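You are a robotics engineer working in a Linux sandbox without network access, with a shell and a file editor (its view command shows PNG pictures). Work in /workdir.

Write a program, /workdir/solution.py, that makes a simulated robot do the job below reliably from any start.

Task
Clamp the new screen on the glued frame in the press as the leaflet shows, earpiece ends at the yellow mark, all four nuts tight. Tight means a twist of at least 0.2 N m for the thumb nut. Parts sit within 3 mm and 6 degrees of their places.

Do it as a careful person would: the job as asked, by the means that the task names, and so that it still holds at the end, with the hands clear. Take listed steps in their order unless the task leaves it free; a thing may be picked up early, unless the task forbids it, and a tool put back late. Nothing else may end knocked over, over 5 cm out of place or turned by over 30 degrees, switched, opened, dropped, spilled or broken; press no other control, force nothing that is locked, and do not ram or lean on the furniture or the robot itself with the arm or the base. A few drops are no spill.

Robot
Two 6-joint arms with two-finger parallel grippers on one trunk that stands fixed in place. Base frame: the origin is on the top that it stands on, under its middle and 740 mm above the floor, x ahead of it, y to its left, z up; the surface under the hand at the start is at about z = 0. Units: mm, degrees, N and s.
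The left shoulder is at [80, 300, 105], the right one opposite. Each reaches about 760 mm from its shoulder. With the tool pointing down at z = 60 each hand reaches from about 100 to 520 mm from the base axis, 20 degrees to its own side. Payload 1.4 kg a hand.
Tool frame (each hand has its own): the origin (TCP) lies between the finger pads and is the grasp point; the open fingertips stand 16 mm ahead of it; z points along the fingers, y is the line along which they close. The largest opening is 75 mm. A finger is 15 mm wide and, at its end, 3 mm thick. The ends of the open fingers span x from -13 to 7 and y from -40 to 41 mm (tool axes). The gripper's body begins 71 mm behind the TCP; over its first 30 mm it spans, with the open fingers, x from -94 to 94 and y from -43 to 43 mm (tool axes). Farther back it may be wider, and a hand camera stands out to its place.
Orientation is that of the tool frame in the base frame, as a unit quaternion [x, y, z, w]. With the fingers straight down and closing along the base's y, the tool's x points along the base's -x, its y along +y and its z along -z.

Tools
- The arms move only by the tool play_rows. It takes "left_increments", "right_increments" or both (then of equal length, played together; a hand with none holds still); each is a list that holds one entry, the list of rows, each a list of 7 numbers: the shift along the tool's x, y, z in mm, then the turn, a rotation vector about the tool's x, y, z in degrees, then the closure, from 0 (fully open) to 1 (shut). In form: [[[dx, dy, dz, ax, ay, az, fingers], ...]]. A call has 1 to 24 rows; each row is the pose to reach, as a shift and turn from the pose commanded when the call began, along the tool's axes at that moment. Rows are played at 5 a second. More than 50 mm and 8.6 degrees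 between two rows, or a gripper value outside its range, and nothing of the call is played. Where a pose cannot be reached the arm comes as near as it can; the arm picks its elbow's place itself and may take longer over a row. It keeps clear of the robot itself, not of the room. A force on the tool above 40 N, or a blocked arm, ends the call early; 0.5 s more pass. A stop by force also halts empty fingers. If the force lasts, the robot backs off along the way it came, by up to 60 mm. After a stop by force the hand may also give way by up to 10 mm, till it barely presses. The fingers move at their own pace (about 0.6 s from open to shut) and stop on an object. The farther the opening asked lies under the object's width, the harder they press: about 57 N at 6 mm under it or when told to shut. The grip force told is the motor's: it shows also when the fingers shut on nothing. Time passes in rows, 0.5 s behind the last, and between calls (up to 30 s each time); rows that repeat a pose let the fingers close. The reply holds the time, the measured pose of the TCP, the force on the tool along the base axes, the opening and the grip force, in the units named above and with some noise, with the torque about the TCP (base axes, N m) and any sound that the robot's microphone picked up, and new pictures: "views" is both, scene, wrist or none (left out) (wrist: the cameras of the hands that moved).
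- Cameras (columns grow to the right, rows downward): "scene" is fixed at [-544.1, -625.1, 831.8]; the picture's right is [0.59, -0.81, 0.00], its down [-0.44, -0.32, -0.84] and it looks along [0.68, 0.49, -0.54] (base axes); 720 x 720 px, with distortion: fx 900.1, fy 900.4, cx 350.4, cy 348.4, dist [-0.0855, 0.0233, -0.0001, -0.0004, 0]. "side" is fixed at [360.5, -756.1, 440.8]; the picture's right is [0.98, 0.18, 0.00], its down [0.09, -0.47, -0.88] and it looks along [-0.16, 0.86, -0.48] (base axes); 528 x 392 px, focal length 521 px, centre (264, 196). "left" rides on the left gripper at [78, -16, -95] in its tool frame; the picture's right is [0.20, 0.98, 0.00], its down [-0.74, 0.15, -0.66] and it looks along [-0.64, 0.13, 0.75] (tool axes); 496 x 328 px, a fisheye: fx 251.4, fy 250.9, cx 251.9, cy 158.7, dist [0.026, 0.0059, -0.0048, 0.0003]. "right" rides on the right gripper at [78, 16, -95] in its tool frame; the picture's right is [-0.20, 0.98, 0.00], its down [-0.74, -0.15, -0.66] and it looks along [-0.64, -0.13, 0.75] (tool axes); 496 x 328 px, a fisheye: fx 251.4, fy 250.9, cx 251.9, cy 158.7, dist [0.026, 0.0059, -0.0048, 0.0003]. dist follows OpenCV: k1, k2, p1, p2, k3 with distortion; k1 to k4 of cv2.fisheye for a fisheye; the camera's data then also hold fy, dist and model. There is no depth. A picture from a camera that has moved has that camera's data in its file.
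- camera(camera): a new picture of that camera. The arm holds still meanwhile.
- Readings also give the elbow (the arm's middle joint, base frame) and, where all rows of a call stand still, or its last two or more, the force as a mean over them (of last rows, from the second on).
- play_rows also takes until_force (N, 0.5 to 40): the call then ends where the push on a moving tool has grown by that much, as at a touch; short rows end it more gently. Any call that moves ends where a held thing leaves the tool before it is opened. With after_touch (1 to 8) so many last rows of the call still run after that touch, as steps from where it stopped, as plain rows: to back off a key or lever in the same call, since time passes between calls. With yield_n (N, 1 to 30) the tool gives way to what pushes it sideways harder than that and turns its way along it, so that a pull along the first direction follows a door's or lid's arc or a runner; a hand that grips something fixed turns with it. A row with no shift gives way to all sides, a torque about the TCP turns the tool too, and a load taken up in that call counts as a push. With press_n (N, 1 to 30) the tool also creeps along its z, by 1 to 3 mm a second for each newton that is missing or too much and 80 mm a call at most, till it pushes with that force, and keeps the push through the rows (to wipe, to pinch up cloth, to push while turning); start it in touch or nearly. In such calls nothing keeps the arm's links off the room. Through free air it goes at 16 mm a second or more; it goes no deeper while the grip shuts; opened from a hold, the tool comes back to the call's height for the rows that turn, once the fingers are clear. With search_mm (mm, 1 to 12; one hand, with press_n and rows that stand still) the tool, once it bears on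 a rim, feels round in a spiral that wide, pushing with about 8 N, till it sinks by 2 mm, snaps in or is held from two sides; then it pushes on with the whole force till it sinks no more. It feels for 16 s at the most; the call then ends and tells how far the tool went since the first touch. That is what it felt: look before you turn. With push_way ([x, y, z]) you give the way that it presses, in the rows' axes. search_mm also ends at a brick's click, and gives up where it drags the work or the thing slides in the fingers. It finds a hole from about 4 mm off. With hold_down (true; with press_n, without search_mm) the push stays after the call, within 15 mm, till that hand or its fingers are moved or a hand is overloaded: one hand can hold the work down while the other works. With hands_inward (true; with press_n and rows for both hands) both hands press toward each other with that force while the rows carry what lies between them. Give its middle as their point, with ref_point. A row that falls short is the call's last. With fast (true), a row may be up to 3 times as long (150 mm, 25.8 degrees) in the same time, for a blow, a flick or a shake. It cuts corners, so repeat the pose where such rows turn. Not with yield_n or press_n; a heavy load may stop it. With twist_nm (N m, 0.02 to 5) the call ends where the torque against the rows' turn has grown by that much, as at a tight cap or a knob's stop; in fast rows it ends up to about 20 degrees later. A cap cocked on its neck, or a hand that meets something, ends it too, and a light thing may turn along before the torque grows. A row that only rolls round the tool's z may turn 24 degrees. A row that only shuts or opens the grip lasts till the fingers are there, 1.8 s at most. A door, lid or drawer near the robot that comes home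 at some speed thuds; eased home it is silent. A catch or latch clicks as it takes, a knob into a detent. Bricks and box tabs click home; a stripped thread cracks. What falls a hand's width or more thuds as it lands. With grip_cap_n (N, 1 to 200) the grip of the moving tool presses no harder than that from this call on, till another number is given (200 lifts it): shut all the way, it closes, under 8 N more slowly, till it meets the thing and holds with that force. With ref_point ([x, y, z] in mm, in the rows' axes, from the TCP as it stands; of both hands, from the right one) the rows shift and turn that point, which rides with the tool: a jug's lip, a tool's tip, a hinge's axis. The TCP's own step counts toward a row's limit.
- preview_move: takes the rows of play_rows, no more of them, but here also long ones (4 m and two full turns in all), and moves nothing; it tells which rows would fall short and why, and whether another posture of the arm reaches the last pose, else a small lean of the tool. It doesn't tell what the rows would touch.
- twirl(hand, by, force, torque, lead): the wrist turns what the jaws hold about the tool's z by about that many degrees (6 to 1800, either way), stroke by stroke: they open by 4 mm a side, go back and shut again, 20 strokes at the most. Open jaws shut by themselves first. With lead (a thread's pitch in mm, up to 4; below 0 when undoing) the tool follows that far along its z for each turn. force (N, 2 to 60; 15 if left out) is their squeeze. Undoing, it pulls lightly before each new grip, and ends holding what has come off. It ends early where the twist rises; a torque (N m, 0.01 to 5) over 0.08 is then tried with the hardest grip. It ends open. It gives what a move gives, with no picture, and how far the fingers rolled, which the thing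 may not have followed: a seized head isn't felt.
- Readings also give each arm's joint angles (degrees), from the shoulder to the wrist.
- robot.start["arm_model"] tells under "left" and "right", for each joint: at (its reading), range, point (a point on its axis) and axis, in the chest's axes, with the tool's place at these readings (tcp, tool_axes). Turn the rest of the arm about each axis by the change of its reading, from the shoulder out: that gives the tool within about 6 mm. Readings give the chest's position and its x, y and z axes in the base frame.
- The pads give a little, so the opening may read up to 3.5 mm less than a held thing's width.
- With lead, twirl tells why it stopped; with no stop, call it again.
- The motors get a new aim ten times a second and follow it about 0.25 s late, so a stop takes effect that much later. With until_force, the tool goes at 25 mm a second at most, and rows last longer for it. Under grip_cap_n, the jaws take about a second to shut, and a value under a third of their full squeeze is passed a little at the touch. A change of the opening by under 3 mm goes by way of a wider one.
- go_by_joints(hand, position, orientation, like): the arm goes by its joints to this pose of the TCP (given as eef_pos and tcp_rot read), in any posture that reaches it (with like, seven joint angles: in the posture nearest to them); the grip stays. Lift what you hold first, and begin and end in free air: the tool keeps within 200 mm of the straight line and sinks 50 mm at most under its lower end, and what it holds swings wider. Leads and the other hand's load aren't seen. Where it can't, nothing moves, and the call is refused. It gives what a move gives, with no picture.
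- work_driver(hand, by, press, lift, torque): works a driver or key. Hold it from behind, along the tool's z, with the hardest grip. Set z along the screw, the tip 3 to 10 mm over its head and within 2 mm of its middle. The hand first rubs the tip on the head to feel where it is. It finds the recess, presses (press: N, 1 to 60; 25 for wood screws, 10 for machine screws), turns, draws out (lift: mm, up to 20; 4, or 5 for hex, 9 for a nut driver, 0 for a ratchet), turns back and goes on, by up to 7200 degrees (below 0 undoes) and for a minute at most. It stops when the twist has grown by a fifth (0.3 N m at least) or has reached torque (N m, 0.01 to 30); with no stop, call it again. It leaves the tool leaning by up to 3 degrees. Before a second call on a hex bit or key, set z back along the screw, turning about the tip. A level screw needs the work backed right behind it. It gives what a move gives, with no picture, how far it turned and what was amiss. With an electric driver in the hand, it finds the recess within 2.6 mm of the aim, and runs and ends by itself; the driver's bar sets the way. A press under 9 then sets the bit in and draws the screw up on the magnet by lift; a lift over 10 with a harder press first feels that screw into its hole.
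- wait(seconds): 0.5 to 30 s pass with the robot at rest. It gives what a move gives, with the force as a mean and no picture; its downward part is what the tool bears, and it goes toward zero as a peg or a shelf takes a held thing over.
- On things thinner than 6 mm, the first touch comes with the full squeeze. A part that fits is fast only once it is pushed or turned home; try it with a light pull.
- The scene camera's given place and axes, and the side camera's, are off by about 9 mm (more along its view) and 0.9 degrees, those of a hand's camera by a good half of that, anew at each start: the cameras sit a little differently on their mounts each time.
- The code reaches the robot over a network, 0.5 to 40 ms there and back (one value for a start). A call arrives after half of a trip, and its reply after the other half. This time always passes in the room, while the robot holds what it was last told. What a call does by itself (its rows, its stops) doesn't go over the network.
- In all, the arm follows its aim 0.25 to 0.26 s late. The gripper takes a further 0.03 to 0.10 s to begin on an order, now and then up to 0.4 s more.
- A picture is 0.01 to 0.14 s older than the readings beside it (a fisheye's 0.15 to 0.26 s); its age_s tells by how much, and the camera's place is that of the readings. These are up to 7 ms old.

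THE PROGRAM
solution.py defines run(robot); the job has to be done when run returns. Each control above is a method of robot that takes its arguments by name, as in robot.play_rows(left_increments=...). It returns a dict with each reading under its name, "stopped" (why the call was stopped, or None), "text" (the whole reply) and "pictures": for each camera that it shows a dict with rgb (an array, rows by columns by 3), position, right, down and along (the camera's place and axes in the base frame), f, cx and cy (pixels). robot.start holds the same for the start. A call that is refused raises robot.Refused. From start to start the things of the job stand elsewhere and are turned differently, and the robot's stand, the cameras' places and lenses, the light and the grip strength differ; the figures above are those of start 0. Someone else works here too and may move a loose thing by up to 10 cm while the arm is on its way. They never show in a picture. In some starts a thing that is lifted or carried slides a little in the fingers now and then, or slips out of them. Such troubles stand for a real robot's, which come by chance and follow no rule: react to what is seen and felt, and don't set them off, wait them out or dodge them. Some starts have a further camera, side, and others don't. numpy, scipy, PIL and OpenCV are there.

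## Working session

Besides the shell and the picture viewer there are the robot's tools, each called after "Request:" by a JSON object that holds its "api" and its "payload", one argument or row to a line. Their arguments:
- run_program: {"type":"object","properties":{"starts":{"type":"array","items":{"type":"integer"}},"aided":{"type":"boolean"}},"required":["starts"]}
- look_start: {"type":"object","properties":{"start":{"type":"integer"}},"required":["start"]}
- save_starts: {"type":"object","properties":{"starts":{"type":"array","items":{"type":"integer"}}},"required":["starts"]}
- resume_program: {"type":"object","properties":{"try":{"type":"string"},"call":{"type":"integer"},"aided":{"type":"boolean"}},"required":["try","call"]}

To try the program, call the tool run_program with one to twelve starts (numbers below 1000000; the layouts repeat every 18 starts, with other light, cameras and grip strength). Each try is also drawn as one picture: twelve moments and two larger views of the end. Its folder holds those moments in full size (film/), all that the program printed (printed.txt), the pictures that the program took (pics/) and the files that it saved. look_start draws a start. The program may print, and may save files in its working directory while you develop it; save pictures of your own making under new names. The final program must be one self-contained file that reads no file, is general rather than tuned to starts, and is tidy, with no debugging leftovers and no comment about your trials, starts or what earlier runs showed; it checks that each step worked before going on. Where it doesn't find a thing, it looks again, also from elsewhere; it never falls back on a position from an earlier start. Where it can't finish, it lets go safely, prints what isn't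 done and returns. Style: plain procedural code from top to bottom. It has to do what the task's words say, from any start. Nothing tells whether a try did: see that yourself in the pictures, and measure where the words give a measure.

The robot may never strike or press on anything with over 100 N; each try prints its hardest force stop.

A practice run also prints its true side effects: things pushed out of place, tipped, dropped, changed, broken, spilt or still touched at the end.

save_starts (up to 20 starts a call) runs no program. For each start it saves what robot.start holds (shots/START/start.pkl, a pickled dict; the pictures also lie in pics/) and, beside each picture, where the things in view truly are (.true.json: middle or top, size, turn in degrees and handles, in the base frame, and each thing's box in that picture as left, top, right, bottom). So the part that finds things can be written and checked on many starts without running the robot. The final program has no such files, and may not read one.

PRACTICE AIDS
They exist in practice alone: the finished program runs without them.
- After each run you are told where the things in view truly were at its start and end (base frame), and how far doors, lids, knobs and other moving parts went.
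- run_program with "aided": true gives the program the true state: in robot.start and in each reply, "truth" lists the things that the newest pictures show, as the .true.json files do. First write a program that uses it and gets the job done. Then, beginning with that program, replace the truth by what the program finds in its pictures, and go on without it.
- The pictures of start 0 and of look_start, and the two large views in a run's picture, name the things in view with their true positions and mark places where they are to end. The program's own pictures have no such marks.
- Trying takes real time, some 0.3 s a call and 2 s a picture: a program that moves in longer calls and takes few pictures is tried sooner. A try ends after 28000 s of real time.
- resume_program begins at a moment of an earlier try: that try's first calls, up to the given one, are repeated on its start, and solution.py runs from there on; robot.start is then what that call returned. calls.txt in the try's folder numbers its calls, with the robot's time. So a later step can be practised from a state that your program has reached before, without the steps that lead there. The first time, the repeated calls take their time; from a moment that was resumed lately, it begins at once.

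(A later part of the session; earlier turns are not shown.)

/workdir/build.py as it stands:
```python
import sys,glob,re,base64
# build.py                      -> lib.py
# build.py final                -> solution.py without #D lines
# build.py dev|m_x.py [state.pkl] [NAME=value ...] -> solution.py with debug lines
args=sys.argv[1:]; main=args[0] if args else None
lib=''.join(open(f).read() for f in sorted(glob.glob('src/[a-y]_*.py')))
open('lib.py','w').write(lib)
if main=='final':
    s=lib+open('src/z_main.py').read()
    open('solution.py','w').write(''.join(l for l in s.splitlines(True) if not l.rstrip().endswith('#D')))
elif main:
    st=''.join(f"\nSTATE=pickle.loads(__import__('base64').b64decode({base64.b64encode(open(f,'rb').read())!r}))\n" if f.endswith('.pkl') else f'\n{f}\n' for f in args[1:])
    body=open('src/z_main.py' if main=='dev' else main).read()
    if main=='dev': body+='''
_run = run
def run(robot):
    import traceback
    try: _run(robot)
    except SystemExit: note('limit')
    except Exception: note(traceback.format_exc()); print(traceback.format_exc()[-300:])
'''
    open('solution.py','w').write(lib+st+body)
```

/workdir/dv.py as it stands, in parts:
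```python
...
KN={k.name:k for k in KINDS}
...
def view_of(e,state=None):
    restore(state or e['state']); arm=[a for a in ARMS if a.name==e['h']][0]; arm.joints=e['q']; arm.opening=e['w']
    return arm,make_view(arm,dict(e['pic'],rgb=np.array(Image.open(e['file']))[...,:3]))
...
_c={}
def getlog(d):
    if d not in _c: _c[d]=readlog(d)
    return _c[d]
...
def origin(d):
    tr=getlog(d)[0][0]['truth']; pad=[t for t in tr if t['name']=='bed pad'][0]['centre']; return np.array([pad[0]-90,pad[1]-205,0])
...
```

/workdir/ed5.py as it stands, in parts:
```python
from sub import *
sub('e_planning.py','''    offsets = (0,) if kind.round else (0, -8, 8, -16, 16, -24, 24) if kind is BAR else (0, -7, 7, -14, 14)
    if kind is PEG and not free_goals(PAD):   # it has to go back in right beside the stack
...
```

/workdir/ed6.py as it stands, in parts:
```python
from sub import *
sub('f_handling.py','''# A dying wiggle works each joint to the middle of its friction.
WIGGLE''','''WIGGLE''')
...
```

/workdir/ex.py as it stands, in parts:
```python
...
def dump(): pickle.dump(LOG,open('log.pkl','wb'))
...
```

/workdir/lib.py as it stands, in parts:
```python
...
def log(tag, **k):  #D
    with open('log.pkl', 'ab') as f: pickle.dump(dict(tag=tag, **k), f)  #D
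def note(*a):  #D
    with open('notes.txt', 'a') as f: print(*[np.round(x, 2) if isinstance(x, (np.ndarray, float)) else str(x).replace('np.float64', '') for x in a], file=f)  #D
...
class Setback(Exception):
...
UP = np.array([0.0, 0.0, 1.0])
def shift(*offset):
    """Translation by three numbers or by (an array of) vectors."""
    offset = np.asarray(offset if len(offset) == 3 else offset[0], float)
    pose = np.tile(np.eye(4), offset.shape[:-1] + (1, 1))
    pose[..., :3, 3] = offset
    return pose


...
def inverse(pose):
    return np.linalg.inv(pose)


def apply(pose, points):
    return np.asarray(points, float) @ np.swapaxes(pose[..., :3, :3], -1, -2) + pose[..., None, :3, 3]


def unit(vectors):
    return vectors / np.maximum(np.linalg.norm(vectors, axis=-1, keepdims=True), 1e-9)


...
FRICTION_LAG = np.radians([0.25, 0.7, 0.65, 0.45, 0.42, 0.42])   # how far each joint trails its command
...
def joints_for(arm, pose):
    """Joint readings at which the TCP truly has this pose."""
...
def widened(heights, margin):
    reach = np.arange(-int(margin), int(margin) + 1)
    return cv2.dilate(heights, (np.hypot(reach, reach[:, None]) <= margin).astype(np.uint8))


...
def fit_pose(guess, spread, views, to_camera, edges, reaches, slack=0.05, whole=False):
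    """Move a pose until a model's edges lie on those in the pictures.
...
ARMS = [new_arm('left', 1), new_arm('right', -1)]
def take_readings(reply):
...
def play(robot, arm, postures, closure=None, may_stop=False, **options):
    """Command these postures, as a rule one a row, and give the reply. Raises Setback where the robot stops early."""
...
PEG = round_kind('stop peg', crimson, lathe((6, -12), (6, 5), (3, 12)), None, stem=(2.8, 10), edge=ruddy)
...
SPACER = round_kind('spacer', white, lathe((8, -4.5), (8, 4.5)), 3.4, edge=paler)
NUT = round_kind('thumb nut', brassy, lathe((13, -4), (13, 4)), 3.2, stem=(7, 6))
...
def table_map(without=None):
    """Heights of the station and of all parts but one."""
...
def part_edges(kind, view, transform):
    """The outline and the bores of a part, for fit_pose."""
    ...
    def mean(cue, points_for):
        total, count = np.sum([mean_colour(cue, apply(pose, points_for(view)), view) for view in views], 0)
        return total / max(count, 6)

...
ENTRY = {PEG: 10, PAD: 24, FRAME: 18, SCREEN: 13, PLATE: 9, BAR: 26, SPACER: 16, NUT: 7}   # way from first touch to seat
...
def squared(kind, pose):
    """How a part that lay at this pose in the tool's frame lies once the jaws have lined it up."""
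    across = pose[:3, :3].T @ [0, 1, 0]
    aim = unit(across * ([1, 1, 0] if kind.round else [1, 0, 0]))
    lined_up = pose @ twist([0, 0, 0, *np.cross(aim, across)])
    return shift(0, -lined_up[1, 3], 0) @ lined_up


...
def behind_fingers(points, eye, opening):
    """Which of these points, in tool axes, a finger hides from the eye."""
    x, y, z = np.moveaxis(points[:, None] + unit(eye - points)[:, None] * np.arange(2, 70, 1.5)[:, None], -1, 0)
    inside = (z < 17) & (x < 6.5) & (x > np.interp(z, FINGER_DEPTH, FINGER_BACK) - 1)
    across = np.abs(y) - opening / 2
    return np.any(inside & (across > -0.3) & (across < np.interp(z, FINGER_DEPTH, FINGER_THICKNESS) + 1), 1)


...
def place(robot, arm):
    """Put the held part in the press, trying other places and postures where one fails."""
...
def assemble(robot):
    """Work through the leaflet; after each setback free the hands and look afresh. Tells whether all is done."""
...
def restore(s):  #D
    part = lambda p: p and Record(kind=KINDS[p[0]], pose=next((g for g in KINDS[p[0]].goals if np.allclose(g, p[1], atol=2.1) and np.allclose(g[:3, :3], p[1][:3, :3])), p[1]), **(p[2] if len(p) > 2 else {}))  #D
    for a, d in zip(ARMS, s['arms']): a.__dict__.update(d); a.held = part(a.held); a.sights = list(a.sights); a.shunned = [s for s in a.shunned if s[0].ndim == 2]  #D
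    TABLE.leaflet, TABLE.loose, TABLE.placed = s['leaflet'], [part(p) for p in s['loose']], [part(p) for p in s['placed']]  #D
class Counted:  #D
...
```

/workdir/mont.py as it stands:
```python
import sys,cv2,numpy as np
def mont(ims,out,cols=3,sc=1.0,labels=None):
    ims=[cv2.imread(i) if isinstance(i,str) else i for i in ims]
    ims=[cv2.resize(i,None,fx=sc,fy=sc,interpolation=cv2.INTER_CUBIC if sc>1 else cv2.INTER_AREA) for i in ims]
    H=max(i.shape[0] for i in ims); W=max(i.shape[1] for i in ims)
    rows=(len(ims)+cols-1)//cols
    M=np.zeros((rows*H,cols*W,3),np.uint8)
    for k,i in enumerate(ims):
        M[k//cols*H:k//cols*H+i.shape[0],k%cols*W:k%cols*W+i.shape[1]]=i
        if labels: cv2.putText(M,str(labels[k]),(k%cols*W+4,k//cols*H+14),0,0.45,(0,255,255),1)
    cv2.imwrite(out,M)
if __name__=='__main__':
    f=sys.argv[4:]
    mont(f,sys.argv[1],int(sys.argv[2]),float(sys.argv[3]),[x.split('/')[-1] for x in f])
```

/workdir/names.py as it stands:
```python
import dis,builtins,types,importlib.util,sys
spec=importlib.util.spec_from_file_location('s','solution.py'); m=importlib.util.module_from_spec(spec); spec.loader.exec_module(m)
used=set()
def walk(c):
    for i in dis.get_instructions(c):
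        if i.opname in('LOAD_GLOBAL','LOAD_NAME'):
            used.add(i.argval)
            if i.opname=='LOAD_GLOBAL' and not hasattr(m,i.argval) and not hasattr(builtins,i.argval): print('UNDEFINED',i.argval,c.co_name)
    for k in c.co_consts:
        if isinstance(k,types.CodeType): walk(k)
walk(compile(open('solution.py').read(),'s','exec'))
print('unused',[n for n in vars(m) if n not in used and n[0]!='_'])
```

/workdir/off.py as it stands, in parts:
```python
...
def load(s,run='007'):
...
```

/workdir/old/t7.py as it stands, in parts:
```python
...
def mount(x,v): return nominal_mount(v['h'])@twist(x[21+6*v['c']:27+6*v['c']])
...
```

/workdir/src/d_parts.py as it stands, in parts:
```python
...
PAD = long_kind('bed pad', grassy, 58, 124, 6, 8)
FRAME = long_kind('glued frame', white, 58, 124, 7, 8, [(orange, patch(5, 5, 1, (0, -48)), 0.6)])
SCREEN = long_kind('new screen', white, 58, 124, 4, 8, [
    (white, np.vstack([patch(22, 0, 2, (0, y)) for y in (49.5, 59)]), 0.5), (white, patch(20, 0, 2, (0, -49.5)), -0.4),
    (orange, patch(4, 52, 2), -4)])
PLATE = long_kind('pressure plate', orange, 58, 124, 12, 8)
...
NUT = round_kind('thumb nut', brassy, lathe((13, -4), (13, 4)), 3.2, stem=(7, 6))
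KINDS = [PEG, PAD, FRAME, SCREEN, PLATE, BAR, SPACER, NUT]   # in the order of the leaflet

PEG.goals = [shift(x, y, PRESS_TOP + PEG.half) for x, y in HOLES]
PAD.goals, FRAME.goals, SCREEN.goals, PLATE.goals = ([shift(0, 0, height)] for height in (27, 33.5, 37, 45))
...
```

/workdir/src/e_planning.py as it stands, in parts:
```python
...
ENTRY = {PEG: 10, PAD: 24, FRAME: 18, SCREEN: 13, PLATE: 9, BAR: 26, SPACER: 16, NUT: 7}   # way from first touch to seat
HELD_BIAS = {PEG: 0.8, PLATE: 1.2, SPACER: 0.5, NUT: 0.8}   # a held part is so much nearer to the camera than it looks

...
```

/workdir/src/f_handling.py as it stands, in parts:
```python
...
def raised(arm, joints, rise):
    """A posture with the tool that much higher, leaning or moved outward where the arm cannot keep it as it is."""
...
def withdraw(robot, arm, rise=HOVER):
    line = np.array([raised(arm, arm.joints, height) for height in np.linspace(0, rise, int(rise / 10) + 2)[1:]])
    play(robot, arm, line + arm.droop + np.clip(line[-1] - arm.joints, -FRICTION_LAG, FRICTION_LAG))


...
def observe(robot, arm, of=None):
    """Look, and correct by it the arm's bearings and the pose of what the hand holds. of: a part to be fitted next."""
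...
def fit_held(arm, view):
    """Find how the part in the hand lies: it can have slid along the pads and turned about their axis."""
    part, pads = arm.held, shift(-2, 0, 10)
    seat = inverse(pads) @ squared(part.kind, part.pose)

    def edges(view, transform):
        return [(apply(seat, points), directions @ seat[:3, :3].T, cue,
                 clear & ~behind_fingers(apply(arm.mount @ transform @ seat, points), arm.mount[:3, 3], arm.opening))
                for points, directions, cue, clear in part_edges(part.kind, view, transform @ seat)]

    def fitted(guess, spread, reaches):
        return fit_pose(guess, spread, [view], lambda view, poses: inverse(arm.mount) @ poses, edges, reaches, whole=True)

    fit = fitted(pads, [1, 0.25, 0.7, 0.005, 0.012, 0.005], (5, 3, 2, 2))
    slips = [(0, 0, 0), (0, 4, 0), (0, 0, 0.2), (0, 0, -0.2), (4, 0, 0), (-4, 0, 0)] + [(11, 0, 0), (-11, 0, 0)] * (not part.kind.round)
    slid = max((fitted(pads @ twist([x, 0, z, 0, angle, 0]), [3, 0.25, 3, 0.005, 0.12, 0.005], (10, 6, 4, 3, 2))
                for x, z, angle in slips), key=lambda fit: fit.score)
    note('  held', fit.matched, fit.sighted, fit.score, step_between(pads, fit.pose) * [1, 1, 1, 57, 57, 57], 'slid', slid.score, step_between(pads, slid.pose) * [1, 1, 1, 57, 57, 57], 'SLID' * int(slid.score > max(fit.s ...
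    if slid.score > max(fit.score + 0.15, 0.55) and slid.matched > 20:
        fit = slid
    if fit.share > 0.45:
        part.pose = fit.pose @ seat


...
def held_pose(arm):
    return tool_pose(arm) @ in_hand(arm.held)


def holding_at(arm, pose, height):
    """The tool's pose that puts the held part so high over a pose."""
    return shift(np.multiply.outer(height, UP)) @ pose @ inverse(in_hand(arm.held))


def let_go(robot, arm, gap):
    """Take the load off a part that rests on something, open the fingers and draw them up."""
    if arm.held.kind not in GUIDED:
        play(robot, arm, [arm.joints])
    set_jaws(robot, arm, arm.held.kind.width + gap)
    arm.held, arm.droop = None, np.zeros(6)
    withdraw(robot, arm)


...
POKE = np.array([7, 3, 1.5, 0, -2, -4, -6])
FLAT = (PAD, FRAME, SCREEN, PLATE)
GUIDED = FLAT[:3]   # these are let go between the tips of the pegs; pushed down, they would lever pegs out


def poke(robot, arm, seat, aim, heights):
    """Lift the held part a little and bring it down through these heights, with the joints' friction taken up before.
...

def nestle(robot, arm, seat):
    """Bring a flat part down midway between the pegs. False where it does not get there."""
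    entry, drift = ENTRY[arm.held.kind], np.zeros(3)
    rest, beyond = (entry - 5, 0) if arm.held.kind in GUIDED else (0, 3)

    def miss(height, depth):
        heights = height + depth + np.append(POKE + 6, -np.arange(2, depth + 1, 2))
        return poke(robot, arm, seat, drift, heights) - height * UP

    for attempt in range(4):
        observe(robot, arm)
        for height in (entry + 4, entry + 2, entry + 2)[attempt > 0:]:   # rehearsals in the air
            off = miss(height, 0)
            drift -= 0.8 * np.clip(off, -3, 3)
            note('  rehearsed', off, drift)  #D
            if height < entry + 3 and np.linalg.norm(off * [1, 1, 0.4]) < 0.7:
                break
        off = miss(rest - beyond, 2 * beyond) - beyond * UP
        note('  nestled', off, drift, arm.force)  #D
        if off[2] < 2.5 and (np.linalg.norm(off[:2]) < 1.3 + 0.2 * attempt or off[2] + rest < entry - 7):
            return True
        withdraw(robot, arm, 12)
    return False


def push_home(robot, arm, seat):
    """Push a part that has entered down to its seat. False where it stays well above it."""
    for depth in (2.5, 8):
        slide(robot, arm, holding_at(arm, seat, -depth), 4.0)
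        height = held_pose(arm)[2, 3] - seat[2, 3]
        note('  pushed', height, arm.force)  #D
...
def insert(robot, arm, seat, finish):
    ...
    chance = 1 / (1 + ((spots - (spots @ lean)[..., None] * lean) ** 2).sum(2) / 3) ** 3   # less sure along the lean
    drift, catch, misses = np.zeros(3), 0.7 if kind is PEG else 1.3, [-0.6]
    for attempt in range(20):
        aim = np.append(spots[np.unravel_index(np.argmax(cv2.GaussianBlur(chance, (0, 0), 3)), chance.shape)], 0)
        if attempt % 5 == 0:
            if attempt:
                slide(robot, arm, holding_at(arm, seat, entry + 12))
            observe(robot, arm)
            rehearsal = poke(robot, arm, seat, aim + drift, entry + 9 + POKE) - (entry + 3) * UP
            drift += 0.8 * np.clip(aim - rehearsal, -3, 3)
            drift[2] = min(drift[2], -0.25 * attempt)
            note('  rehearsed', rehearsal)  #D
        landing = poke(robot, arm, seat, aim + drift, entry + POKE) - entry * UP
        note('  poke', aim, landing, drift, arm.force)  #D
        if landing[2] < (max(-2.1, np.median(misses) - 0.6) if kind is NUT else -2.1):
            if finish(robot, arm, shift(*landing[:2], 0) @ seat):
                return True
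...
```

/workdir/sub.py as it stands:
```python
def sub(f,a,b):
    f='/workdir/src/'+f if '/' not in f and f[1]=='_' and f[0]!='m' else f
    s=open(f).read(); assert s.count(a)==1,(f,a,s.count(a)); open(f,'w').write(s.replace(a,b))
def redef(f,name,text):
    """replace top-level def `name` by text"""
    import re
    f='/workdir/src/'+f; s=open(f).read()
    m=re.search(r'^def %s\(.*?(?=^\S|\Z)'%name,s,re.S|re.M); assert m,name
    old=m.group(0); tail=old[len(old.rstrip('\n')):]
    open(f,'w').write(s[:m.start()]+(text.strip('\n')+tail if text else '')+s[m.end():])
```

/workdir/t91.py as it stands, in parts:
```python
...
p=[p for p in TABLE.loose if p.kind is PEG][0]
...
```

```bash
cd /workdir; grep -n "^def " src/b_vision.py; sed -n '/^def fit_pose/,/^def /p;/^def take_bearings/,/^def /p;/^def add_sight/,/^def /p' src/b_vision.py; sed -n '/^def part_edges/,/^def /p' src/d_parts.py
```

```text
13:def pixels(view, points):
21:def rays(view, spots):
31:def on_level(view, spots, height):
37:def in_mask(mask, spots):
42:def sample_line(corners, step, closed=True):
53:def finger_edge(arm, side, opening):
57:def blank_out(view, mask, polygon, grow):
65:def make_view(arm, picture):
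89:def raise_map(heights, points, top=None):
99:def height_at(heights, points):
104:def widened(heights, margin):
109:def hidden(view, points):
119:def ring(radius, height, centre=(0, 0), count=36):
124:def lathe(*profile, centre=(0, 0)):
129:def oblong(half_x, half_y, height, centre=(0, 0), rounding=0.0):
137:def slab(half_x, half_y, bottom, top, centre=(0, 0), rounding=0.0):
141:def outline(points, eye):
150:def find_edges(view, spots, normals, reach, cue):
168:def fit_pose(guess, spread, views, to_camera, edges, reaches, slack=0.05, whole=False):
216:def ramp(value, low, high):
220:def bright(rgb):
224:def dark(rgb):
228:def shares(rgb):
234:def yellow(rgb):
239:def crimson(rgb):
245:def ruddy(rgb):
250:def orange(rgb):
255:def brassy(rgb):
262:def azure(rgb):
267:def grassy(rgb):
272:def white(rgb):
276:def pale(rgb):
281:def paler(rgb):
294:def station_edges(view, transform):
302:def fit_station(view, tool, spread, reaches):
308:def blobs(likeness, least):
314:def spot_press(view):
327:def calibrate_mount(arm, views):
337:def new_arm(name, side):
345:def add_sight(arm, joints, fit):
355:def take_bearings(view, spread=3.0, reaches=(6, 4, 3, 2), least=25):
367:def calibrate_arm(arm, views):
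def fit_pose(guess, spread, views, to_camera, edges, reaches, slack=0.05, whole=False):
    """Move a pose until a model's edges lie on those in the pictures.

    spread says how far off the guess may be along and about its own axes, slack by how many pixels each picture.
    to_camera(view, poses) gives the transforms from the model to the camera; edges(view, transform) lists the model's
    edges as (points, directions, cue, which are not hidden). With whole, edges count also where the fingers show.
    The result holds the pose and how many of the points in sight match.
    """
    pose = guess
    nudge = np.array([1e-3] * 3 + [1e-5] * 3)
    nudges = twist(np.vstack([0 * nudge, np.diag(nudge)]))
    # Unknowns: the step of the pose, how far outward all edges seem to lie, and the shift of each picture.
    firmness = np.diag(np.concatenate([spread, [0.25], [slack] * 2 * len(views)]) ** -2.0)
    step = np.zeros(len(firmness))
    for reach in reaches:
        slopes, gaps, sighted = [np.zeros((0, len(step)))], [np.zeros(0)], 0
        for view, column in zip(views, range(7, len(step), 2)):
            transforms, moved = to_camera(view, pose @ nudges), step[column:column + 2]
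            mask = view.whole if whole else view.free
            for points, directions, cue, clear in edges(view, transforms[0]):
                spots = pixels(view, apply(transforms, points))
                normals = unit(pixels(view, apply(transforms[0], points + 0.2 * directions)) - spots[0])[:, ::-1] * [-1, 1]
                shown = in_mask(mask, spots[0]) & clear
                if not shown.any():
                    continue
                spots, normals = spots[:, shown] + moved, normals[shown]
                gap, strength = find_edges(view, spots[0], normals, reach, cue)
                found = (strength > 4) & in_mask(mask, spots[0] + gap[:, None] * normals)
                slope = np.zeros((len(gap), len(step)))
                slope[:, :6] = ((spots[1:] - spots[0]) * normals).sum(2).T / nudge
                slope[:, 6], slope[:, column:column + 2] = 1, normals
                slopes.append(slope[found])
                gaps.append((gap + normals @ moved)[found])
                sighted += len(gap)
        slope, gap = np.vstack(slopes), np.concatenate(gaps)
        drift, step[:6] = np.append(step_between(guess, pose), 0 * step[6:]), 0
        for _ in range(6):
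            weight = 2 / (1 + ((slope @ step - gap) / max(reach / 5, 0.5)) ** 2) / max(1, reach / 3) ** 2
            step = np.linalg.solve(slope.T * weight @ slope + firmness, slope.T * weight @ gap - firmness @ drift)
        pose = pose @ twist(step[:6])
    misses = slope @ step - gap
    matched = int(np.sum(np.abs(misses) < 0.9))
    return Record(pose=pose, sighted=sighted, matched=matched, share=matched / max(sighted, 12), bias=step[6],
                  score=np.exp(-2 * misses ** 2).sum() / max(sighted, 12), certainty=(slope.T * weight @ slope)[:6, :6])


# ---------------------------------------------------------------- colours

def ramp(value, low, high):
def add_sight(arm, joints, fit):
    """Learn from a fitted pose of the TCP, in each direction as much as its picture tells."""
    least = np.repeat([0.7, 0.003], 3)   # the doubt that is left at best
    values, axes = np.linalg.eigh(least[:, None] * fit.certainty * least / 10)
    values = np.maximum(values, 0)
    arm.sights.append((joints, fit.pose, axes * np.sqrt(values / (1 + values)) / least[:, None]))
    learn_arm_error(arm)
    arm.sighted, arm.missed = joints, step_between(modelled_pose(arm, joints, arm.error), fit.pose)


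def take_bearings(view, spread=3.0, reaches=(6, 4, 3, 2), least=25):
def take_bearings(view, spread=3.0, reaches=(6, 4, 3, 2), least=25):
    """Correct the camera's pose in a view, and the arm's error model, by what the view shows of the station."""
    arm = view.arm
    fit = fit_station(view, modelled_pose(arm, view.joints, arm.error), spread, reaches)
    good = fit.matched >= least and fit.share > 0.55
    if good:
        add_sight(arm, view.joints, fit)
    view.camera = true_pose(arm, view.joints) @ arm.mount
    view.fit = fit  #D
    return good


def calibrate_arm(arm, views):
def part_edges(kind, view, transform):
    """The outline and the bores of a part, for fit_pose."""
    eye = inverse(transform)[:3, 3]
    step = np.linalg.norm(eye) / view.focal[0]
    edges = [(*sample_line(outline(kind.body, eye), step * (1.5 if kind.round else 3)), kind.edge)]
    face = np.sign(eye[2])
    if abs(eye[2]) > 0.3 * np.linalg.norm(eye) and step < 0.87:
        edges += [(*sample_line(ring(radius, face * kind.half, centre)[::int(face)], 1.0), dark) for radius, centre in kind.bores]
    return [(points, directions, cue, ~hidden(view, apply(view.camera @ transform, points))) for points, directions, cue in edges]


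def mean_colour(cue, points, view):
```

```bash
cd /workdir; python - <<'E'
import glob,re
for f in sorted(glob.glob('runs/02[0137]_*/notes.txt')):
    kind=None
    for l in open(f):
        for k in ('stop peg','bed pad','glued frame','new screen','pressure plate','clamp bar','spacer','thumb nut'):
            if l.startswith(k): kind=k
        if l.startswith('  held') and kind in ('bed pad','glued frame','new screen','pressure plate','clamp bar'):
            w=l.split(); a=float(w[3]); b=float(l.split('slid')[1].split()[0])
            if b-a>0.045 or a<0.55: print(f[5:16],kind.split()[-1],re.sub(r'\s+',' ',l[6:]))
E
```

```text
020_start13 frame  149 211 0.62 [-1.1 -0.1 -0.33 -0.11 0.65 0.13] slid 0.68 [ 1.32 -0.19 -1.6 0.13 -0.04 0.22] 
020_start13 frame  122 200 0.55 [ 0.05 0. -0. -0.19 0.08 -0.03] slid 0.62 [ 2.38 -0.09 -0.96 0.03 -0.65 0.18] 
020_start13 frame  112 200 0.5 [ 0.02 -0. -0.05 -0.2 -0.03 0. ] slid 0.59 [ 2.41 -0.06 -1.18 0.04 -0.76 0.11] 
020_start13 frame  107 200 0.47 [ 0.04 -0.01 -0.05 -0.13 -0.01 0.01] slid 0.56 [ 2.43 -0.07 -1.2 0.08 -0.7 0.11] 
020_start13 screen  107 195 0.51 [-0.16 -0.13 -0.06 0.03 0.07 -0.11] slid 0.52 [-0.15 -0.12 -0.07 0.01 0.08 -0.13] 
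020_start16 frame  98 188 0.46 [ 1.26 -0.06 -1.21 -0. -0.13 0.14] slid 0.5 [-2.67 0.04 0.79 -0.19 0.68 -0.03] 
020_start16 frame  102 198 0.47 [ 0.12 -0.11 -0.02 0.05 -0.02 0.15] slid 0.53 [-4.37 -0.01 2.32 -0.03 0.56 0.03] 
020_start16 frame  99 192 0.47 [ 0.02 -0.08 0.03 0.03 -0.03 0.14] slid 0.52 [-4.49 -0.04 2.18 -0.04 0.46 0.04] 
020_start16 frame  112 198 0.51 [ 0.04 -0.1 -0. 0.06 -0.02 0.15] slid 0.53 [-4.23 -0.01 2.38 -0.04 0.76 0.03] 
020_start16 frame  100 198 0.46 [ 0.15 -0.1 0. 0.03 -0.05 0.16] slid 0.51 [-4.21 -0.01 2.33 0.02 0.76 0.01] 
020_start16 screen  134 205 0.53 [-0.27 -0.09 -1.22 0.06 -1.64 0.09] slid 0.56 [-5.03 -0.04 1.34 0.15 -0.52 -0.03] 
020_start16 screen  127 205 0.51 [-0.5 -0.3 -0.46 0.26 -1.04 0.43] slid 0.72 [ 0.34 -0.08 1.18 0.13 1.62 0.04] SLID 
020_start16 screen  127 204 0.49 [-0.72 -0.03 -1. 0. -1.46 0.09] slid 0.54 [-5.16 -0.03 1.51 0.07 -0.41 0.06] 
020_start4/ plate  174 210 0.72 [-0.68 -0.06 -0.15 -0.4 0.32 0.38] slid 0.78 [-2.85 -0.12 1.68 -0.35 0.7 0.55] 
020_start4/ plate  144 217 0.6 [-0.06 0.03 -0.01 -0.2 -0.1 0.29] slid 0.66 [-2.36 -0.08 1.78 -0.3 0.19 0.58] 
020_start4/ plate  162 216 0.66 [-0.16 0.08 0.01 -0.33 -0.08 0.28] slid 0.71 [-2.37 -0.05 1.87 -0.34 0.3 0.53] 
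020_start4/ plate  170 217 0.67 [ 0.24 0.05 0.21 -0.2 0.27 0.27] slid 0.72 [-1.94 -0.09 1.91 -0.12 0.76 0.67] 
020_start8/ plate  89 209 0.36 [ 0.71 0.05 -0.46 0.07 0.14 0.1 ] slid 0.73 [14.85 0.06 -7.98 -0.04 0.19 0.15] SLID 
020_start8/ plate  173 200 0.77 [ 0.69 0.01 0.29 -0.06 -3.37 0.12] slid 0.82 [ 1.51 0.09 -0.41 -0.03 -3.63 0.06] 
020_start9/ frame  128 197 0.55 [-1.13 -0.05 -0.36 -0.35 1.03 -0.07] slid 0.63 [ 1.71 -0.15 -1.68 -0.15 0.18 0.08] 
020_start9/ frame  132 197 0.55 [-0.03 -0.04 -0.03 -0.23 -0.03 -0.07] slid 0.66 [ 2.75 -0.11 -1.2 -0.03 -0.97 0.1 ] 
020_start9/ frame  106 198 0.47 [ 0.1 -0.03 -0.26 -0.1 -0.13 -0.14] slid 0.56 [ 2.89 -0.09 -1.38 -0. -0.95 0.02] 
020_start9/ frame  112 199 0.5 [ 0.04 0. 0.05 -0.24 0.06 -0.16] slid 0.59 [ 2.82 -0.11 -1.13 -0.02 -0.78 0.04] 
020_start9/ frame  111 198 0.49 [-0.03 0.02 -0.01 -0.19 -0.03 -0.2 ] slid 0.58 [ 2.77 -0.06 -1.15 -0.04 -0.82 -0.02] 
021_start16 frame  93 184 0.44 [-0.4 -0.05 -0.88 0.06 -0.03 0.18] slid 0.45 [-4.62 -0.03 1.32 -0.09 0.85 0.09] 
021_start16 plate  185 195 0.85 [ 0.27 -0.01 -0.16 0.2 0.24 0.04] slid 0.9 [ 0.93 0.01 -0.52 0.16 0.04 0.03] 
021_start17 frame  136 214 0.6 [-0.23 -0.08 -0.94 -0.1 0.12 -0.15] slid 0.65 [-0.13 -0.1 -1.16 -0.09 0.13 -0.15] 
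021_start4/ plate  176 211 0.75 [-1.09 -0.11 0.39 0.09 -0.1 0.13] slid 0.81 [-3.07 -0.15 2.1 0.22 0.26 0.22] 
021_start5/ plate  153 192 0.7 [ 0.69 0.22 -0.21 0.05 -0.26 0.14] slid 0.89 [ 3.87 0.09 -1.72 0.26 -1.29 0.34] SLID 
021_start8/ frame  129 188 0.57 [-0.64 -0.2 3.21 0.06 -0.24 -0. ] slid 0.7 [ 1.18 -0.15 3.61 0.03 -1.09 0.33] 
021_start8/ frame  133 183 0.62 [-0.41 -0.11 1.1 -0.05 -0.08 0.09] slid 0.71 [ 1.84 -0.13 0.54 0.06 -0.88 0.32] 
021_start8/ plate  185 205 0.74 [-0.02 -0.01 0.24 0.09 0.2 0.25] slid 0.79 [ 1.23 -0.01 -0.58 0.03 -0.11 0.17] 
021_start9/ plate  112 237 0.41 [-0.53 0.01 -0.05 0.06 -0.13 0.16] slid 0.82 [-17.85 -0. 9.1 0.18 0.2 0.11] SLID 
023_start21 frame  119 189 0.54 [-1.69 -0.04 -0.02 -0.09 0.86 0.09] slid 0.54 [-1.75 -0.02 0.11 -0.1 0.88 0.09] 
023_start21 frame  110 190 0.5 [ 0.01 0.03 0.03 -0.15 -0.04 0.03] slid 0.6 [ 2.98 0.02 -1.2 -0. -0.83 0.09] 
023_start21 frame  108 190 0.49 [-0.04 0.02 0.01 -0.11 -0.02 0.08] slid 0.61 [ 2.97 0.02 -1.16 0.01 -0.77 0.12] 
023_start21 frame  108 190 0.48 [-0.3 0.01 0.02 -0.08 0.1 0.16] slid 0.64 [ 2.99 0.01 -1.26 0.03 -0.32 0.13] SLID 
023_start21 screen  104 185 0.53 [ 0.06 0.04 0.03 -0.05 0.01 -0.03] slid 0.53 [ 0.08 0.03 -0. -0.04 0.01 -0.02] 
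023_start28 screen  153 196 0.72 [ 0.74 -0.15 -1.15 -0.16 -0.37 0. ] slid 0.78 [-1.91 -0.07 0.33 -0.4 0.41 -0.13] 
023_start28 screen  137 195 0.65 [-0.76 -0.15 0.25 -0.23 0.23 -0.03] slid 0.74 [-2.31 -0.05 1.33 -0.32 0.66 -0.1 ] 
023_start30 plate  171 224 0.67 [-0.23 0.03 -0.26 -0.1 0.03 -0.05] slid 0.75 [-2.22 0.02 1.43 0.05 0.33 -0.05] 
023_start30 bar  29 157 0.14 [-0.68 -0.17 0.06 0.19 0.65 1.26] slid 0.46 [12.24 -0.02 0.15 0.06 19. 0.62] 
027_start0/ frame  133 219 0.55 [-0.2 0. 0.11 -0.18 0.47 -0.13] slid 0.64 [ 2.05 -0.08 -1.04 -0.05 -0.16 -0.06] 
027_start0/ frame  133 219 0.52 [-1.29 -0.02 -0.07 -0.08 0.59 0.32] slid 0.63 [ 0.95 -0.05 -1.14 0.14 -0.02 0.36] 
027_start0/ frame  138 218 0.56 [-0.91 -0. -0.17 -0.18 0.63 0.41] slid 0.68 [ 1.43 -0.05 -1.36 0.09 -0.01 0.49] 
027_start0/ frame  27 218 0.09 [-0.54 -0.53 -1.08 -0.03 0.18 -0.17] slid 0.4 [ -9.28 -0.2 -11.33 -0.27 -12.01 -1.44] 
027_start0/ frame  60 218 0.22 [-2.98 -0.25 -0.97 -0.03 0.79 -0.45] slid 0.49 [ -4.47 -0.22 -11.82 -0.07 -12.07 -0.53] 
027_start1/ pad  54 200 0.21 [-3.79 0.04 -1.18 0.09 0.6 0.33] slid 0.77 [ -3.94 -0.02 -11.31 0.32 -11.15 0.47] SLID 
```

```bash
cd /workdir; cat > t97.py <<'E'
from dv import *
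import sys
FL=('bed pad','glued frame','new screen','pressure plate')
def cases(runs):
    for d in sorted(sum([glob.glob(f'runs/{r}_*') for r in runs],[])):
        d=d[5:]
        try: L,P=getlog(d); o=origin(d)
        except Exception as ex: continue
        for name in FL:
            k=KN[name]; pics=[]; errs=[]; held=None
            for e in L:
                if e['tag']=='pic':
                    held=e['held']
                    if held and held[0]==name:
                        if len(errs)>=5: break
                        pics.append(e)
                    elif errs: break
                    else: pics=[]
                if e['tag']=='play' and held and held[0]==name and e['w']<60:
                    est=e['T']@held[1]
                    if np.abs(est[:2,3]).max()<6 and k.goals[0][2,3]+ENTRY[k]+1<est[2,3]<k.goals[0][2,3]+ENTRY[k]+20:
                        for t in e['truth'] or []:
                            if t['name']==name: errs.append(apply(inverse(e['T']),[np.array(t['centre'])-o])[0]); T=e['T']
            if errs: yield d,name,pics,np.mean(errs,0),T
        _c.clear() if '_c' in globals() else None
import dv
if __name__=='__main__':
    out=[]
    for d,name,pics,tr,T in cases(sys.argv[1:]):
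        keep=[]
        for e in pics:
            keep.append({k:e[k] for k in ('state','h','q','w','pic','file','held','t')})
        out.append((d,name,keep,tr,T)); dv._c.clear()
    pickle.dump(out,open('v/flat.pkl','wb')); print(len(out))
    for name in FL:
        A=np.array([T[:3,:3]@(tr-pics[0]['held'][1][:3,3])*[1,np.sign(T[1,0]),1] for d,n,pics,tr,T in out if n==name])
        print(name,len(A),'pick-up only: median',np.median(A,0),'mad',1.48*np.median(np.abs(A-np.median(A,0)),0),np.sort(A[:,1]).round(1))
E
export OMP_NUM_THREADS=1; python t97.py 020 021 023 027
```

```text
135
bed pad 41 pick-up only: median [ 0.08  0.52 -0.21] mad [0.2  0.9  0.37] [-1.5 -1.2 -0.7 -0.7 -0.6 -0.6 -0.4 -0.2 -0.2 -0.1  0.   0.1  0.1  0.3  0.3  0.4  0.4  0.4  0.5  0.5  0.5  0.6  0.7  0.8  0.8  0.8  0.8  0.9  1.   1.1  1.1  1.2  1.2  1.4  1.4  1.6  1.7  1.9  1.9
  2.3  2.5]
glued frame 34 pick-up only: median [-0.05 -0.23 -0.02] mad [0.22 0.98 0.32] [-1.3 -1.2 -1.2 -1.1 -1.  -1.  -1.  -0.8 -0.8 -0.6 -0.6 -0.5 -0.4 -0.4 -0.4 -0.3 -0.2 -0.2 -0.1  0.   0.   0.2  0.3  0.3  0.5  0.5  0.6  0.7  0.7  0.8  0.8  0.9  1.3  1.4]
new screen 31 pick-up only: median [-0.06 -0.44 -0.5 ] mad [0.21 0.63 0.34] [-1.8 -1.8 -1.5 -1.5 -1.4 -1.2 -1.1 -1.  -0.9 -0.9 -0.9 -0.8 -0.7 -0.6 -0.5 -0.4 -0.4 -0.4 -0.4 -0.3 -0.3 -0.3 -0.3 -0.2 -0.2 -0.1  0.1  0.2  0.6  0.7  0.8]
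pressure plate 29 pick-up only: median [-0.24  0.39  0.32] mad [0.17 1.22 0.41] [-17.9  -1.8  -1.2  -1.2  -1.1  -0.8  -0.5  -0.5  -0.4  -0.3  -0.2  -0.2  -0.1   0.2   0.4   0.5   0.5   0.5   0.5   0.5   0.6   0.6   0.7   1.4   1.4   1.4   1.6   2.7   3.6]
```

```bash
cd /workdir; cat > t98.py <<'E'
from dv import *
import sys
out=pickle.load(open('v/flat.pkl','rb'))
def fits(arm,view,pose,variants):
    kind=arm.held.kind; base=squared(kind,pose)
    def edges(view,transform):
        return [(p,d,c,clear&~behind_fingers(apply(arm.mount@transform,p),arm.mount[:3,3],arm.opening)) for p,d,c,clear in part_edges(kind,view,transform)]
    res=[]
    for spread,reaches,starts in variants:
        res.append(max((fit_pose(base@shift(0,y,0),spread,[view],lambda v,p:inverse(arm.mount)@p,edges,reaches,whole=True) for y in starts),key=lambda f:f.score))
    return res
V=[([.25,2,.1,.002,.003,.005],(5,3,2,2),(0,)),([.25,2,.2,.004,.003,.005],(5,3,2,2),(0,)),([.25,2,.05,.008,.003,.005],(5,3,2,2),(0,)),([.25,2,.05,.001,.003,.005],(5,3,2,2),(0,)),([.25,2,.1,.002,.003,.005],(3,2,2),(0,2,-2))]
R={}
for d,name,pics,tr,T in out:
    e=pics[-1]; arm,v=view_of(e); v.heights=widened(table_map(),1.5); f=fits(arm,v,pics[0]['held'][1],V)
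    err=lambda p:T[:3,:3]@(tr-p[:3,3])*[1,np.sign(T[1,0]),1]
    R.setdefault(name,[]).append((d,[err(e['held'][1])]+[err(x.pose) for x in f],[x.score for x in f]))
pickle.dump(R,open('v/flatres.pkl','wb'))
for name,v in R.items():
    print(name)
    for i in range(len(V)+1):
        A=np.array([x[1][i] for x in v]); m=np.median(A,0); print('  ',i,'median',m,'mad',1.48*np.median(np.abs(A-m),0),'y ext',np.sort(A[:,1]-m[1])[[0,1,2,-3,-2,-1]].round(1),'score',np.round(np.median([x[2][i-1] for x in v]),2))
E
export OMP_NUM_THREADS=1; python t98.py
```

```text
bed pad
   0 median [ 0.12 -0.13 -0.42] mad [0.19 0.79 0.22] y ext [-1.1 -1.  -0.9  0.7  0.8  1. ] score 0.88
   1 median [ 0.09 -0.07 -0.23] mad [0.19 0.8  0.31] y ext [-1.1 -0.9 -0.9  0.9  1.   1. ] score 0.88
   2 median [ 0.09 -0.12 -0.25] mad [0.18 0.78 0.26] y ext [-1.  -0.9 -0.9  0.8  0.9  1. ] score 0.88
   3 median [ 0.09 -0.07 -0.22] mad [0.18 0.8  0.35] y ext [-1.1 -0.9 -0.9  0.9  1.   1. ] score 0.88
   4 median [ 0.09 -0.05 -0.22] mad [0.18 0.78 0.35] y ext [-1.1 -1.  -1.   0.9  0.9  1. ] score 0.87
   5 median [ 0.09 -0.08 -0.23] mad [0.19 0.79 0.32] y ext [-1.1 -0.9 -0.9  0.9  1.   1. ] score 0.88
glued frame
   0 median [ 0.03 -0.72 -0.91] mad [0.23 0.46 0.3 ] y ext [-0.8 -0.7 -0.6  2.2  2.5  3.6] score 0.66
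   1 median [-0.16 -0.1  -0.09] mad [0.29 0.39 0.28] y ext [-1.9 -0.7 -0.6  2.8  2.9  3.8] score 0.66
   2 median [-0.12 -0.26 -0.27] mad [0.27 0.43 0.28] y ext [-1.5 -0.7 -0.6  2.7  2.8  3.8] score 0.66
   3 median [-0.17 -0.1  -0.03] mad [0.29 0.44 0.3 ] y ext [-1.9 -1.  -0.6  2.4  2.6  3.5] score 0.66
   4 median [-0.16 -0.03 -0.03] mad [0.29 0.39 0.3 ] y ext [-2.  -0.7 -0.6  2.8  2.9  3.8] score 0.65
   5 median [-0.16 -0.22 -0.09] mad [0.29 0.42 0.29] y ext [-1.7 -0.5 -0.5  0.6  0.6  0.7] score 0.66
new screen
   0 median [-0.    0.33 -0.61] mad [0.19 0.6  0.27] y ext [-1.4 -0.7 -0.7  0.9  1.2  1.9] score 0.75
   1 median [-0.05  0.37 -0.52] mad [0.23 0.72 0.27] y ext [-0.8 -0.7 -0.7  1.   1.3  2. ] score 0.75
   2 median [-0.04  0.28 -0.55] mad [0.22 0.61 0.24] y ext [-0.7 -0.7 -0.6  1.   1.3  2.1] score 0.77
   3 median [-0.05  0.31 -0.5 ] mad [0.24 0.66 0.32] y ext [-0.7 -0.7 -0.7  1.   1.3  2.2] score 0.76
   4 median [-0.05  0.42 -0.5 ] mad [0.24 0.75 0.32] y ext [-0.8 -0.7 -0.6  0.9  1.3  1.9] score 0.74
   5 median [-0.05  0.37 -0.52] mad [0.24 0.79 0.27] y ext [-1.3 -0.8 -0.7  1.   1.3  2.1] score 0.75
pressure plate
   0 median [-0.12  0.97 -0.18] mad [0.26 0.94 0.31] y ext [-1.7 -1.5 -1.3  1.1  1.3  1.6] score 0.79
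   1 median [-0.19  1.17  0.23] mad [0.18 1.   0.3 ] y ext [-19.   -2.3  -1.7   1.9   2.    2.7] score 0.79
   2 median [-0.19  1.2   0.08] mad [0.18 0.82 0.32] y ext [-19.   -1.9  -1.7   1.5   1.7   2.4] score 0.79
   3 median [-0.22  1.29  0.28] mad [0.21 0.88 0.34] y ext [-19.1  -2.1  -1.8   1.8   2.    2.4] score 0.79
   4 median [-0.18  1.12  0.27] mad [0.19 1.26 0.33] y ext [-19.   -2.5  -1.6   1.9   2.3   2.8] score 0.76
   5 median [-0.21  1.28  0.23] mad [0.19 1.05 0.31] y ext [-18.2  -1.8  -1.7   1.8   1.9   2.6] score 0.79
```

```bash
cd /workdir; mkdir -p old/src_ctx9 && cp src/* old/src_ctx9/; python - <<'E'
from sub import *
sub('f_handling.py','''    fit = fitted(pads, [1, 0.25, 0.7, 0.005, 0.012, 0.005], (5, 3, 2, 2))
''','''    if part.kind in LIGHT:   # the grasp tells their height better than the picture does
        fit = max((fitted(shift(x, 0, 0) @ pads, [2, 0.25, 0.1, 0.005, 0.002, 0.005], (3, 2, 2)) for x in (0, 2, -2)),
                  key=lambda fit: fit.score)
    else:
        fit = fitted(pads, [1, 0.25, 0.7, 0.005, 0.012, 0.005], (5, 3, 2, 2))
''')
sub('f_handling.py','''FLAT = (PAD, FRAME, SCREEN, PLATE)
GUIDED = FLAT[:3]   # these are let go between the tips of the pegs; pushed down, they would lever pegs out
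''','')
sub('f_handling.py','not in GUIDED','not in LIGHT')
sub('d_parts.py','''# in the order of the leaflet
''','''# in the order of the leaflet
LIGHT, FLAT = (PAD, FRAME, SCREEN), (PAD, FRAME, SCREEN, PLATE)
''')
redef('f_handling.py','poke','''def lower(robot, arm, seat, aim, heights, afresh=True):
    """Bring the held part down through these heights; afresh, it is first lifted a little to take up the joints' friction.

    The aim, the heights and the place that it gives, where the part came to rest, count from the seat.
    """
    line = joints_for(arm, holding_at(arm, shift(aim) @ seat, heights))
    lead = FRICTION_LAG * np.sign(line[-1] - line[0])
    run_up = [raised(arm, arm.joints, 4) - lead, line[0] - 2 * lead, line[0] - lead] if afresh else []
    play(robot, arm, np.vstack([*run_up, line + lead]) + arm.droop)
    return held_pose(arm)[:3, 3] - seat[:3, 3]
''')
redef('f_handling.py','nestle','''def nestle(robot, arm, seat):
    """Bring a flat part down midway between the pegs, to just over its seat. False where it does not get there.

    The pegs are loose in their holes: forced past them, dropped between them or lifted again, a part throws them out.
    """
    entry, rest = ENTRY[arm.held.kind], 2.5 if arm.held.kind in LIGHT else -3
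    aim, drift = np.zeros(3), np.zeros(3)
    for attempt in range(4):
        observe(robot, arm)
        for rehearsal in range(8):   # in the air, till a stroke runs true
            height = entry + (5 if attempt + rehearsal == 0 else 3)
            off = lower(robot, arm, seat, aim + drift, height + 6 + POKE) - aim - height * UP
            note('  rehearsed', off, drift)  #D
            if np.linalg.norm(off * [1, 1, 0.25]) < 0.45 + 0.05 * rehearsal:
                break
            drift -= (0.8 if rehearsal < 2 else 0.5) * np.clip(off, -3, 3)
        level = held_pose(arm)[:2, 2]
        for stage in (entry - 4, entry - 9, rest):
            heights = np.linspace(height, stage, int((height - stage) / 2.5) + 2)
            landing = lower(robot, arm, seat, aim + drift, heights, afresh=False)
            height, short, off = stage, landing[2] - stage - off[2], landing - aim - stage * UP
            note('  nestled', stage, off, short, arm.force, np.degrees(held_pose(arm)[:2, 2] - level))  #D
            if stage == rest or landing[2] < 1.5:
                return True
            if short > 1.8:   # it has caught on a peg, and leans away from that
                aim[:2] += 1.2 * unit(held_pose(arm)[:2, 2] - level)
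                break
        withdraw(robot, arm, 14)
    return False
''')
s=open('src/f_handling.py').read().replace('= poke(robot','= lower(robot'); open('src/f_handling.py','w').write(s)
E
python build.py; python names.py; grep -n "poke\|GUIDED" src/*.py | grep -v "#D"; cat > t99.py <<'E'
from dv import *
out=pickle.load(open('v/flat.pkl','rb')); R={}
lib.note=lambda *a:None
for d,name,pics,tr,T in out:
    if 'plate' in name: continue
    pose=pics[0]['held'][1]
    for e in pics:
        arm,v=view_of(e); v.heights=widened(table_map(),1.5); arm.held.pose=pose; fit_held(arm,v); pose=arm.held.pose
    R.setdefault(name,[]).append(T[:3,:3]@(tr-pose[:3,3])*[1,np.sign(T[1,0]),1])
for name,A in R.items():
    A=np.array(A); m=np.median(A,0); print(name,'median',m,'mean',A.mean(0),'sd',A.std(0),'y ext',np.sort(A[:,1])[[0,1,2,-3,-2,-1]].round(1))
E
export OMP_NUM_THREADS=1; python t99.py
```

```text
UNDEFINED STATE run
unused ['MOST', 'LIMIT', 'run']
src/f_handling.py:369:    """Feel for the hole or stud with short pokes, each where it most likely is after the misses so far.
bed pad median [ 0.07  0.07 -0.12] mean [-0.    0.01 -0.1 ] sd [0.29 0.58 0.24] y ext [-0.9 -0.9 -0.8  0.8  0.9  1. ]
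glued frame median [-0.1  -0.31 -0.3 ] mean [-0.13 -0.35 -0.3 ] sd [0.23 0.48 0.41] y ext [-1.8 -1.6 -1.2  0.2  0.3  0.4]
new screen median [ 0.01  0.21 -0.64] mean [ 0.01  0.33 -0.67] sd [0.25 0.55 0.35] y ext [-0.4 -0.4 -0.4  1.1  1.5  1.8]
```

```bash
cd /workdir; python - <<'E'
from sub import *
sub('e_planning.py','HELD_BIAS = {PEG: 0.8, PLATE: 1.2, SPACER: 0.5, NUT: 0.8}   # a held part is so much nearer to the camera than it looks','HELD_BIAS = {PEG: 0.8, FRAME: -0.35, SCREEN: 0.3, PLATE: 1.2, SPACER: 0.5, NUT: 0.8}   # nearer to the camera than it looks')
E
cat > m_place.py <<'E'

def run(robot):
    import traceback
    robot = Counted(robot); log('start', truth=robot.start.get('truth')); restore(STATE); take_readings(robot.start)
    try:
        for arm in ARMS:
            if arm.held: place(robot, arm)
        assemble(robot)
    except SystemExit: note('limit')
    except Exception: note(traceback.format_exc())
E
python build.py m_place.py v/s2.pkl MOST=10
```

```text
(no output)
```

Request:
{"api": "resume_program", "payload": {
  "try": "023_start2",
  "call": 240,
  "aided": true
}}

```text
start 2: the program ran to its end; ended at 636 s after 102 calls; force stops 0; side effects: none; picture: runs/028_start2/film.png
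truly, at the start (base frame, mm): bed pad middle [480.0, 305.0, 18.0], turned -90.0 degrees; glued frame middle [390.0, 305.0, 19.0], turned -90.0 degrees; new screen middle [300.0, 305.0, 17.0], turned -90.0 degrees; pressure plate middle [478.0, -115.0, 14.0], turned -90.0 degrees; stop peg middle [402.0, -275.0, 25.0], turned 153.0 degrees; stop peg middle [497.0, 144.0, 25.0], turned -36.0 degrees; stop peg middle [376.0, -171.0, 25.0], turned 6.0 degrees; stop peg middle [365.0, -346.0, 17.0], turned 24.0 degrees; stop peg middle [474.0, -278.0, 25.0], turned -171.0 degrees; stop peg middle [448.0, -241.0, 25.0], turned -113.0 degrees; clamp bar middle [178.0, 55.0, 5.0], turned -42.0 degrees; clamp bar middle [390.0, 455.0, 13.0], turned -90.0 degrees; nylon spacer middle [610.0, -146.0, 5.0], turned -148.0 degrees; nylon spacer middle [266.0, -222.0, 13.0], turned 52.0 degrees; nylon spacer middle [245.0, -46.0, 7.0], turned -91.0 degrees; nylon spacer middle [224.0, -86.0, 5.0], turned -142.0 degrees
truly, at the end (base frame, mm): bed pad middle [390.0, 99.0, 27.0], turned 90.0 degrees; glued frame middle [390.0, 99.0, 33.0], turned -90.0 degrees; new screen middle [389.0, 99.0, 37.0], turned -90.0 degrees; pressure plate middle [390.0, 99.0, 45.0], turned -90.0 degrees; stop peg middle [426.0, 48.0, 31.0], turned 56.0 degrees; stop peg middle [390.0, 169.0, 31.0], turned -7.0 degrees; stop peg middle [354.0, 48.0, 31.0], turned 56.0 degrees; stop peg middle [390.0, 31.0, 31.0], turned -26.0 degrees; stop peg middle [426.0, 152.0, 31.0], turned -146.0 degrees; stop peg middle [355.0, 152.0, 31.0], turned -79.0 degrees; clamp bar middle [178.0, 55.0, 5.0], turned -42.0 degrees; clamp bar middle [390.0, 455.0, 13.0], turned -90.0 degrees; nylon spacer middle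 [610.0, -146.0, 5.0], turned -148.0 degrees; nylon spacer middle [266.0, -222.0, 13.0], turned 52.0 degrees; nylon spacer middle [245.0, -46.0, 7.0], turned -91.0 degrees; nylon spacer middle [224.0, -86.0, 5.0], turned -142.0 degrees
```

```bash
cd /workdir; grep "rehearsed\|nestled\|sits\|SETB\|Error\|^[a-z]" runs/028_start2/notes.txt | cut -c1-120
```

```text
  rehearsed [-1.84 -0.76  2.11] [0. 0. 0.]
  rehearsed [-0.15 -0.52 -0.  ] [ 1.47  0.61 -1.69]
  rehearsed [ 0.18 -0.13  0.34] [ 1.6   1.02 -1.68]
  nestled 20 [0.18 0.02 0.25] -0.09 [-0.1 -0.3  0.2] [-0.11  0.07]
  nestled 15 [1.21 1.36 1.2 ] 0.95 [-0.7  0.2  0.8] [-0.08 -0.02]
  nestled 2.5 [0.8  1.3  0.97] -0.23 [ 0.1 -0.2 -0.4] [ 0.14 -0.1 ]
  sits [0.51 0.43 0.63] [ 0.12  0.29 -0.52] 0.82 143 1.0
glued frame left [  0.13 205.32  18.5 ] 1.0 True 1.55
  rehearsed [-0.82 -0.86  1.52] [0. 0. 0.]
  rehearsed [ 0.32 -1.16  0.04] [ 0.66  0.68 -1.22]
  rehearsed [-0.79  0.22  0.95] [ 0.4   1.62 -1.25]
  rehearsed [ 0.16 -0.18 -0.12] [ 0.79  1.5  -1.72]
  nestled 14 [ 0.06  2.11 -1.25] -1.13 [ 0.1 -0.7  0.6] [ 0.1  -0.08]
  nestled 9 [ 0.42  1.94 -0.  ] 1.24 [-0.1  0.4  0.3] [0.03 0.06]
  nestled 2.5 [1.82 0.99 0.32] 0.33 [0.6 0.  0.2] [-0.06  0.14]
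  sits [ 0.59 -0.89  0.53] [ 0.68 -0.51 -0.15] 0.8 145 0.9
new screen left [-90.32 205.03  17.  ] 1.0 True 3.5
  rehearsed [-1.57 -0.17 -1.94] [0. 0. 0.]
  rehearsed [-0.74 -0.57  0.2 ] [1.25 0.14 1.55]
  rehearsed [-0.54 -0.15 -0.94] [1.85 0.59 1.39]
  rehearsed [-0.19  1.2   0.56] [2.12 0.67 1.86]
  rehearsed [ 0.17 -0.31 -0.46] [2.22 0.07 1.58]
  nestled 9 [ 0.04 -0.13  0.83] 1.29 [ 0.2 -0.2 -0.3] [-0. -0.]
  nestled 4 [-0.64  0.26  1.29] 0.46 [0.2 0.1 1.9] [ 0.08 -0.08]
  nestled 2.5 [-0.74  0.26  2.59] 1.3 [0.8 0.2 2.9] [ 0.08 -0.08]
  sits [-0.83 -0.36  0.28] [ 0.18  0.07 -0.2 ] 0.92 148 0.9
pressure plate right [  89.23 -214.91   14.  ] 1.0 True 4.48
  rehearsed [-2.43 -0.13  1.36] [0. 0. 0.]
  rehearsed [-1.75  1.28  0.37] [ 1.94  0.1  -1.08]
  rehearsed [ 0.3  -0.63 -0.21] [ 3.34 -0.93 -1.38]
  rehearsed [-0.32 -0.54 -1.11] [ 3.19 -0.61 -1.27]
  rehearsed [1.21 0.98 8.07] [ 3.36 -0.34 -0.72]
  rehearsed [-0.14 -0.49 -2.62] [ 2.75 -0.83 -2.22]
  rehearsed [-1.18 -0.56 -0.91] [ 2.83 -0.58 -0.91]
  rehearsed [0.95 0.8  4.67] [ 3.42 -0.3  -0.46]
  nestled 5 [-0.    0.37 -1.41] -6.08 [ 2.4  1.2 -0.5] [0.39 0.  ]
  nestled 0 [-0.34  0.65 -0.7 ] 0.71 [ 1.3  1.2 -2.1] [ 0.28 -0.1 ]
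  sits [-0.01 -1.59 -0.29] [ 0.39 -0.02  0.21] 0.82 149 1.0
limit
```

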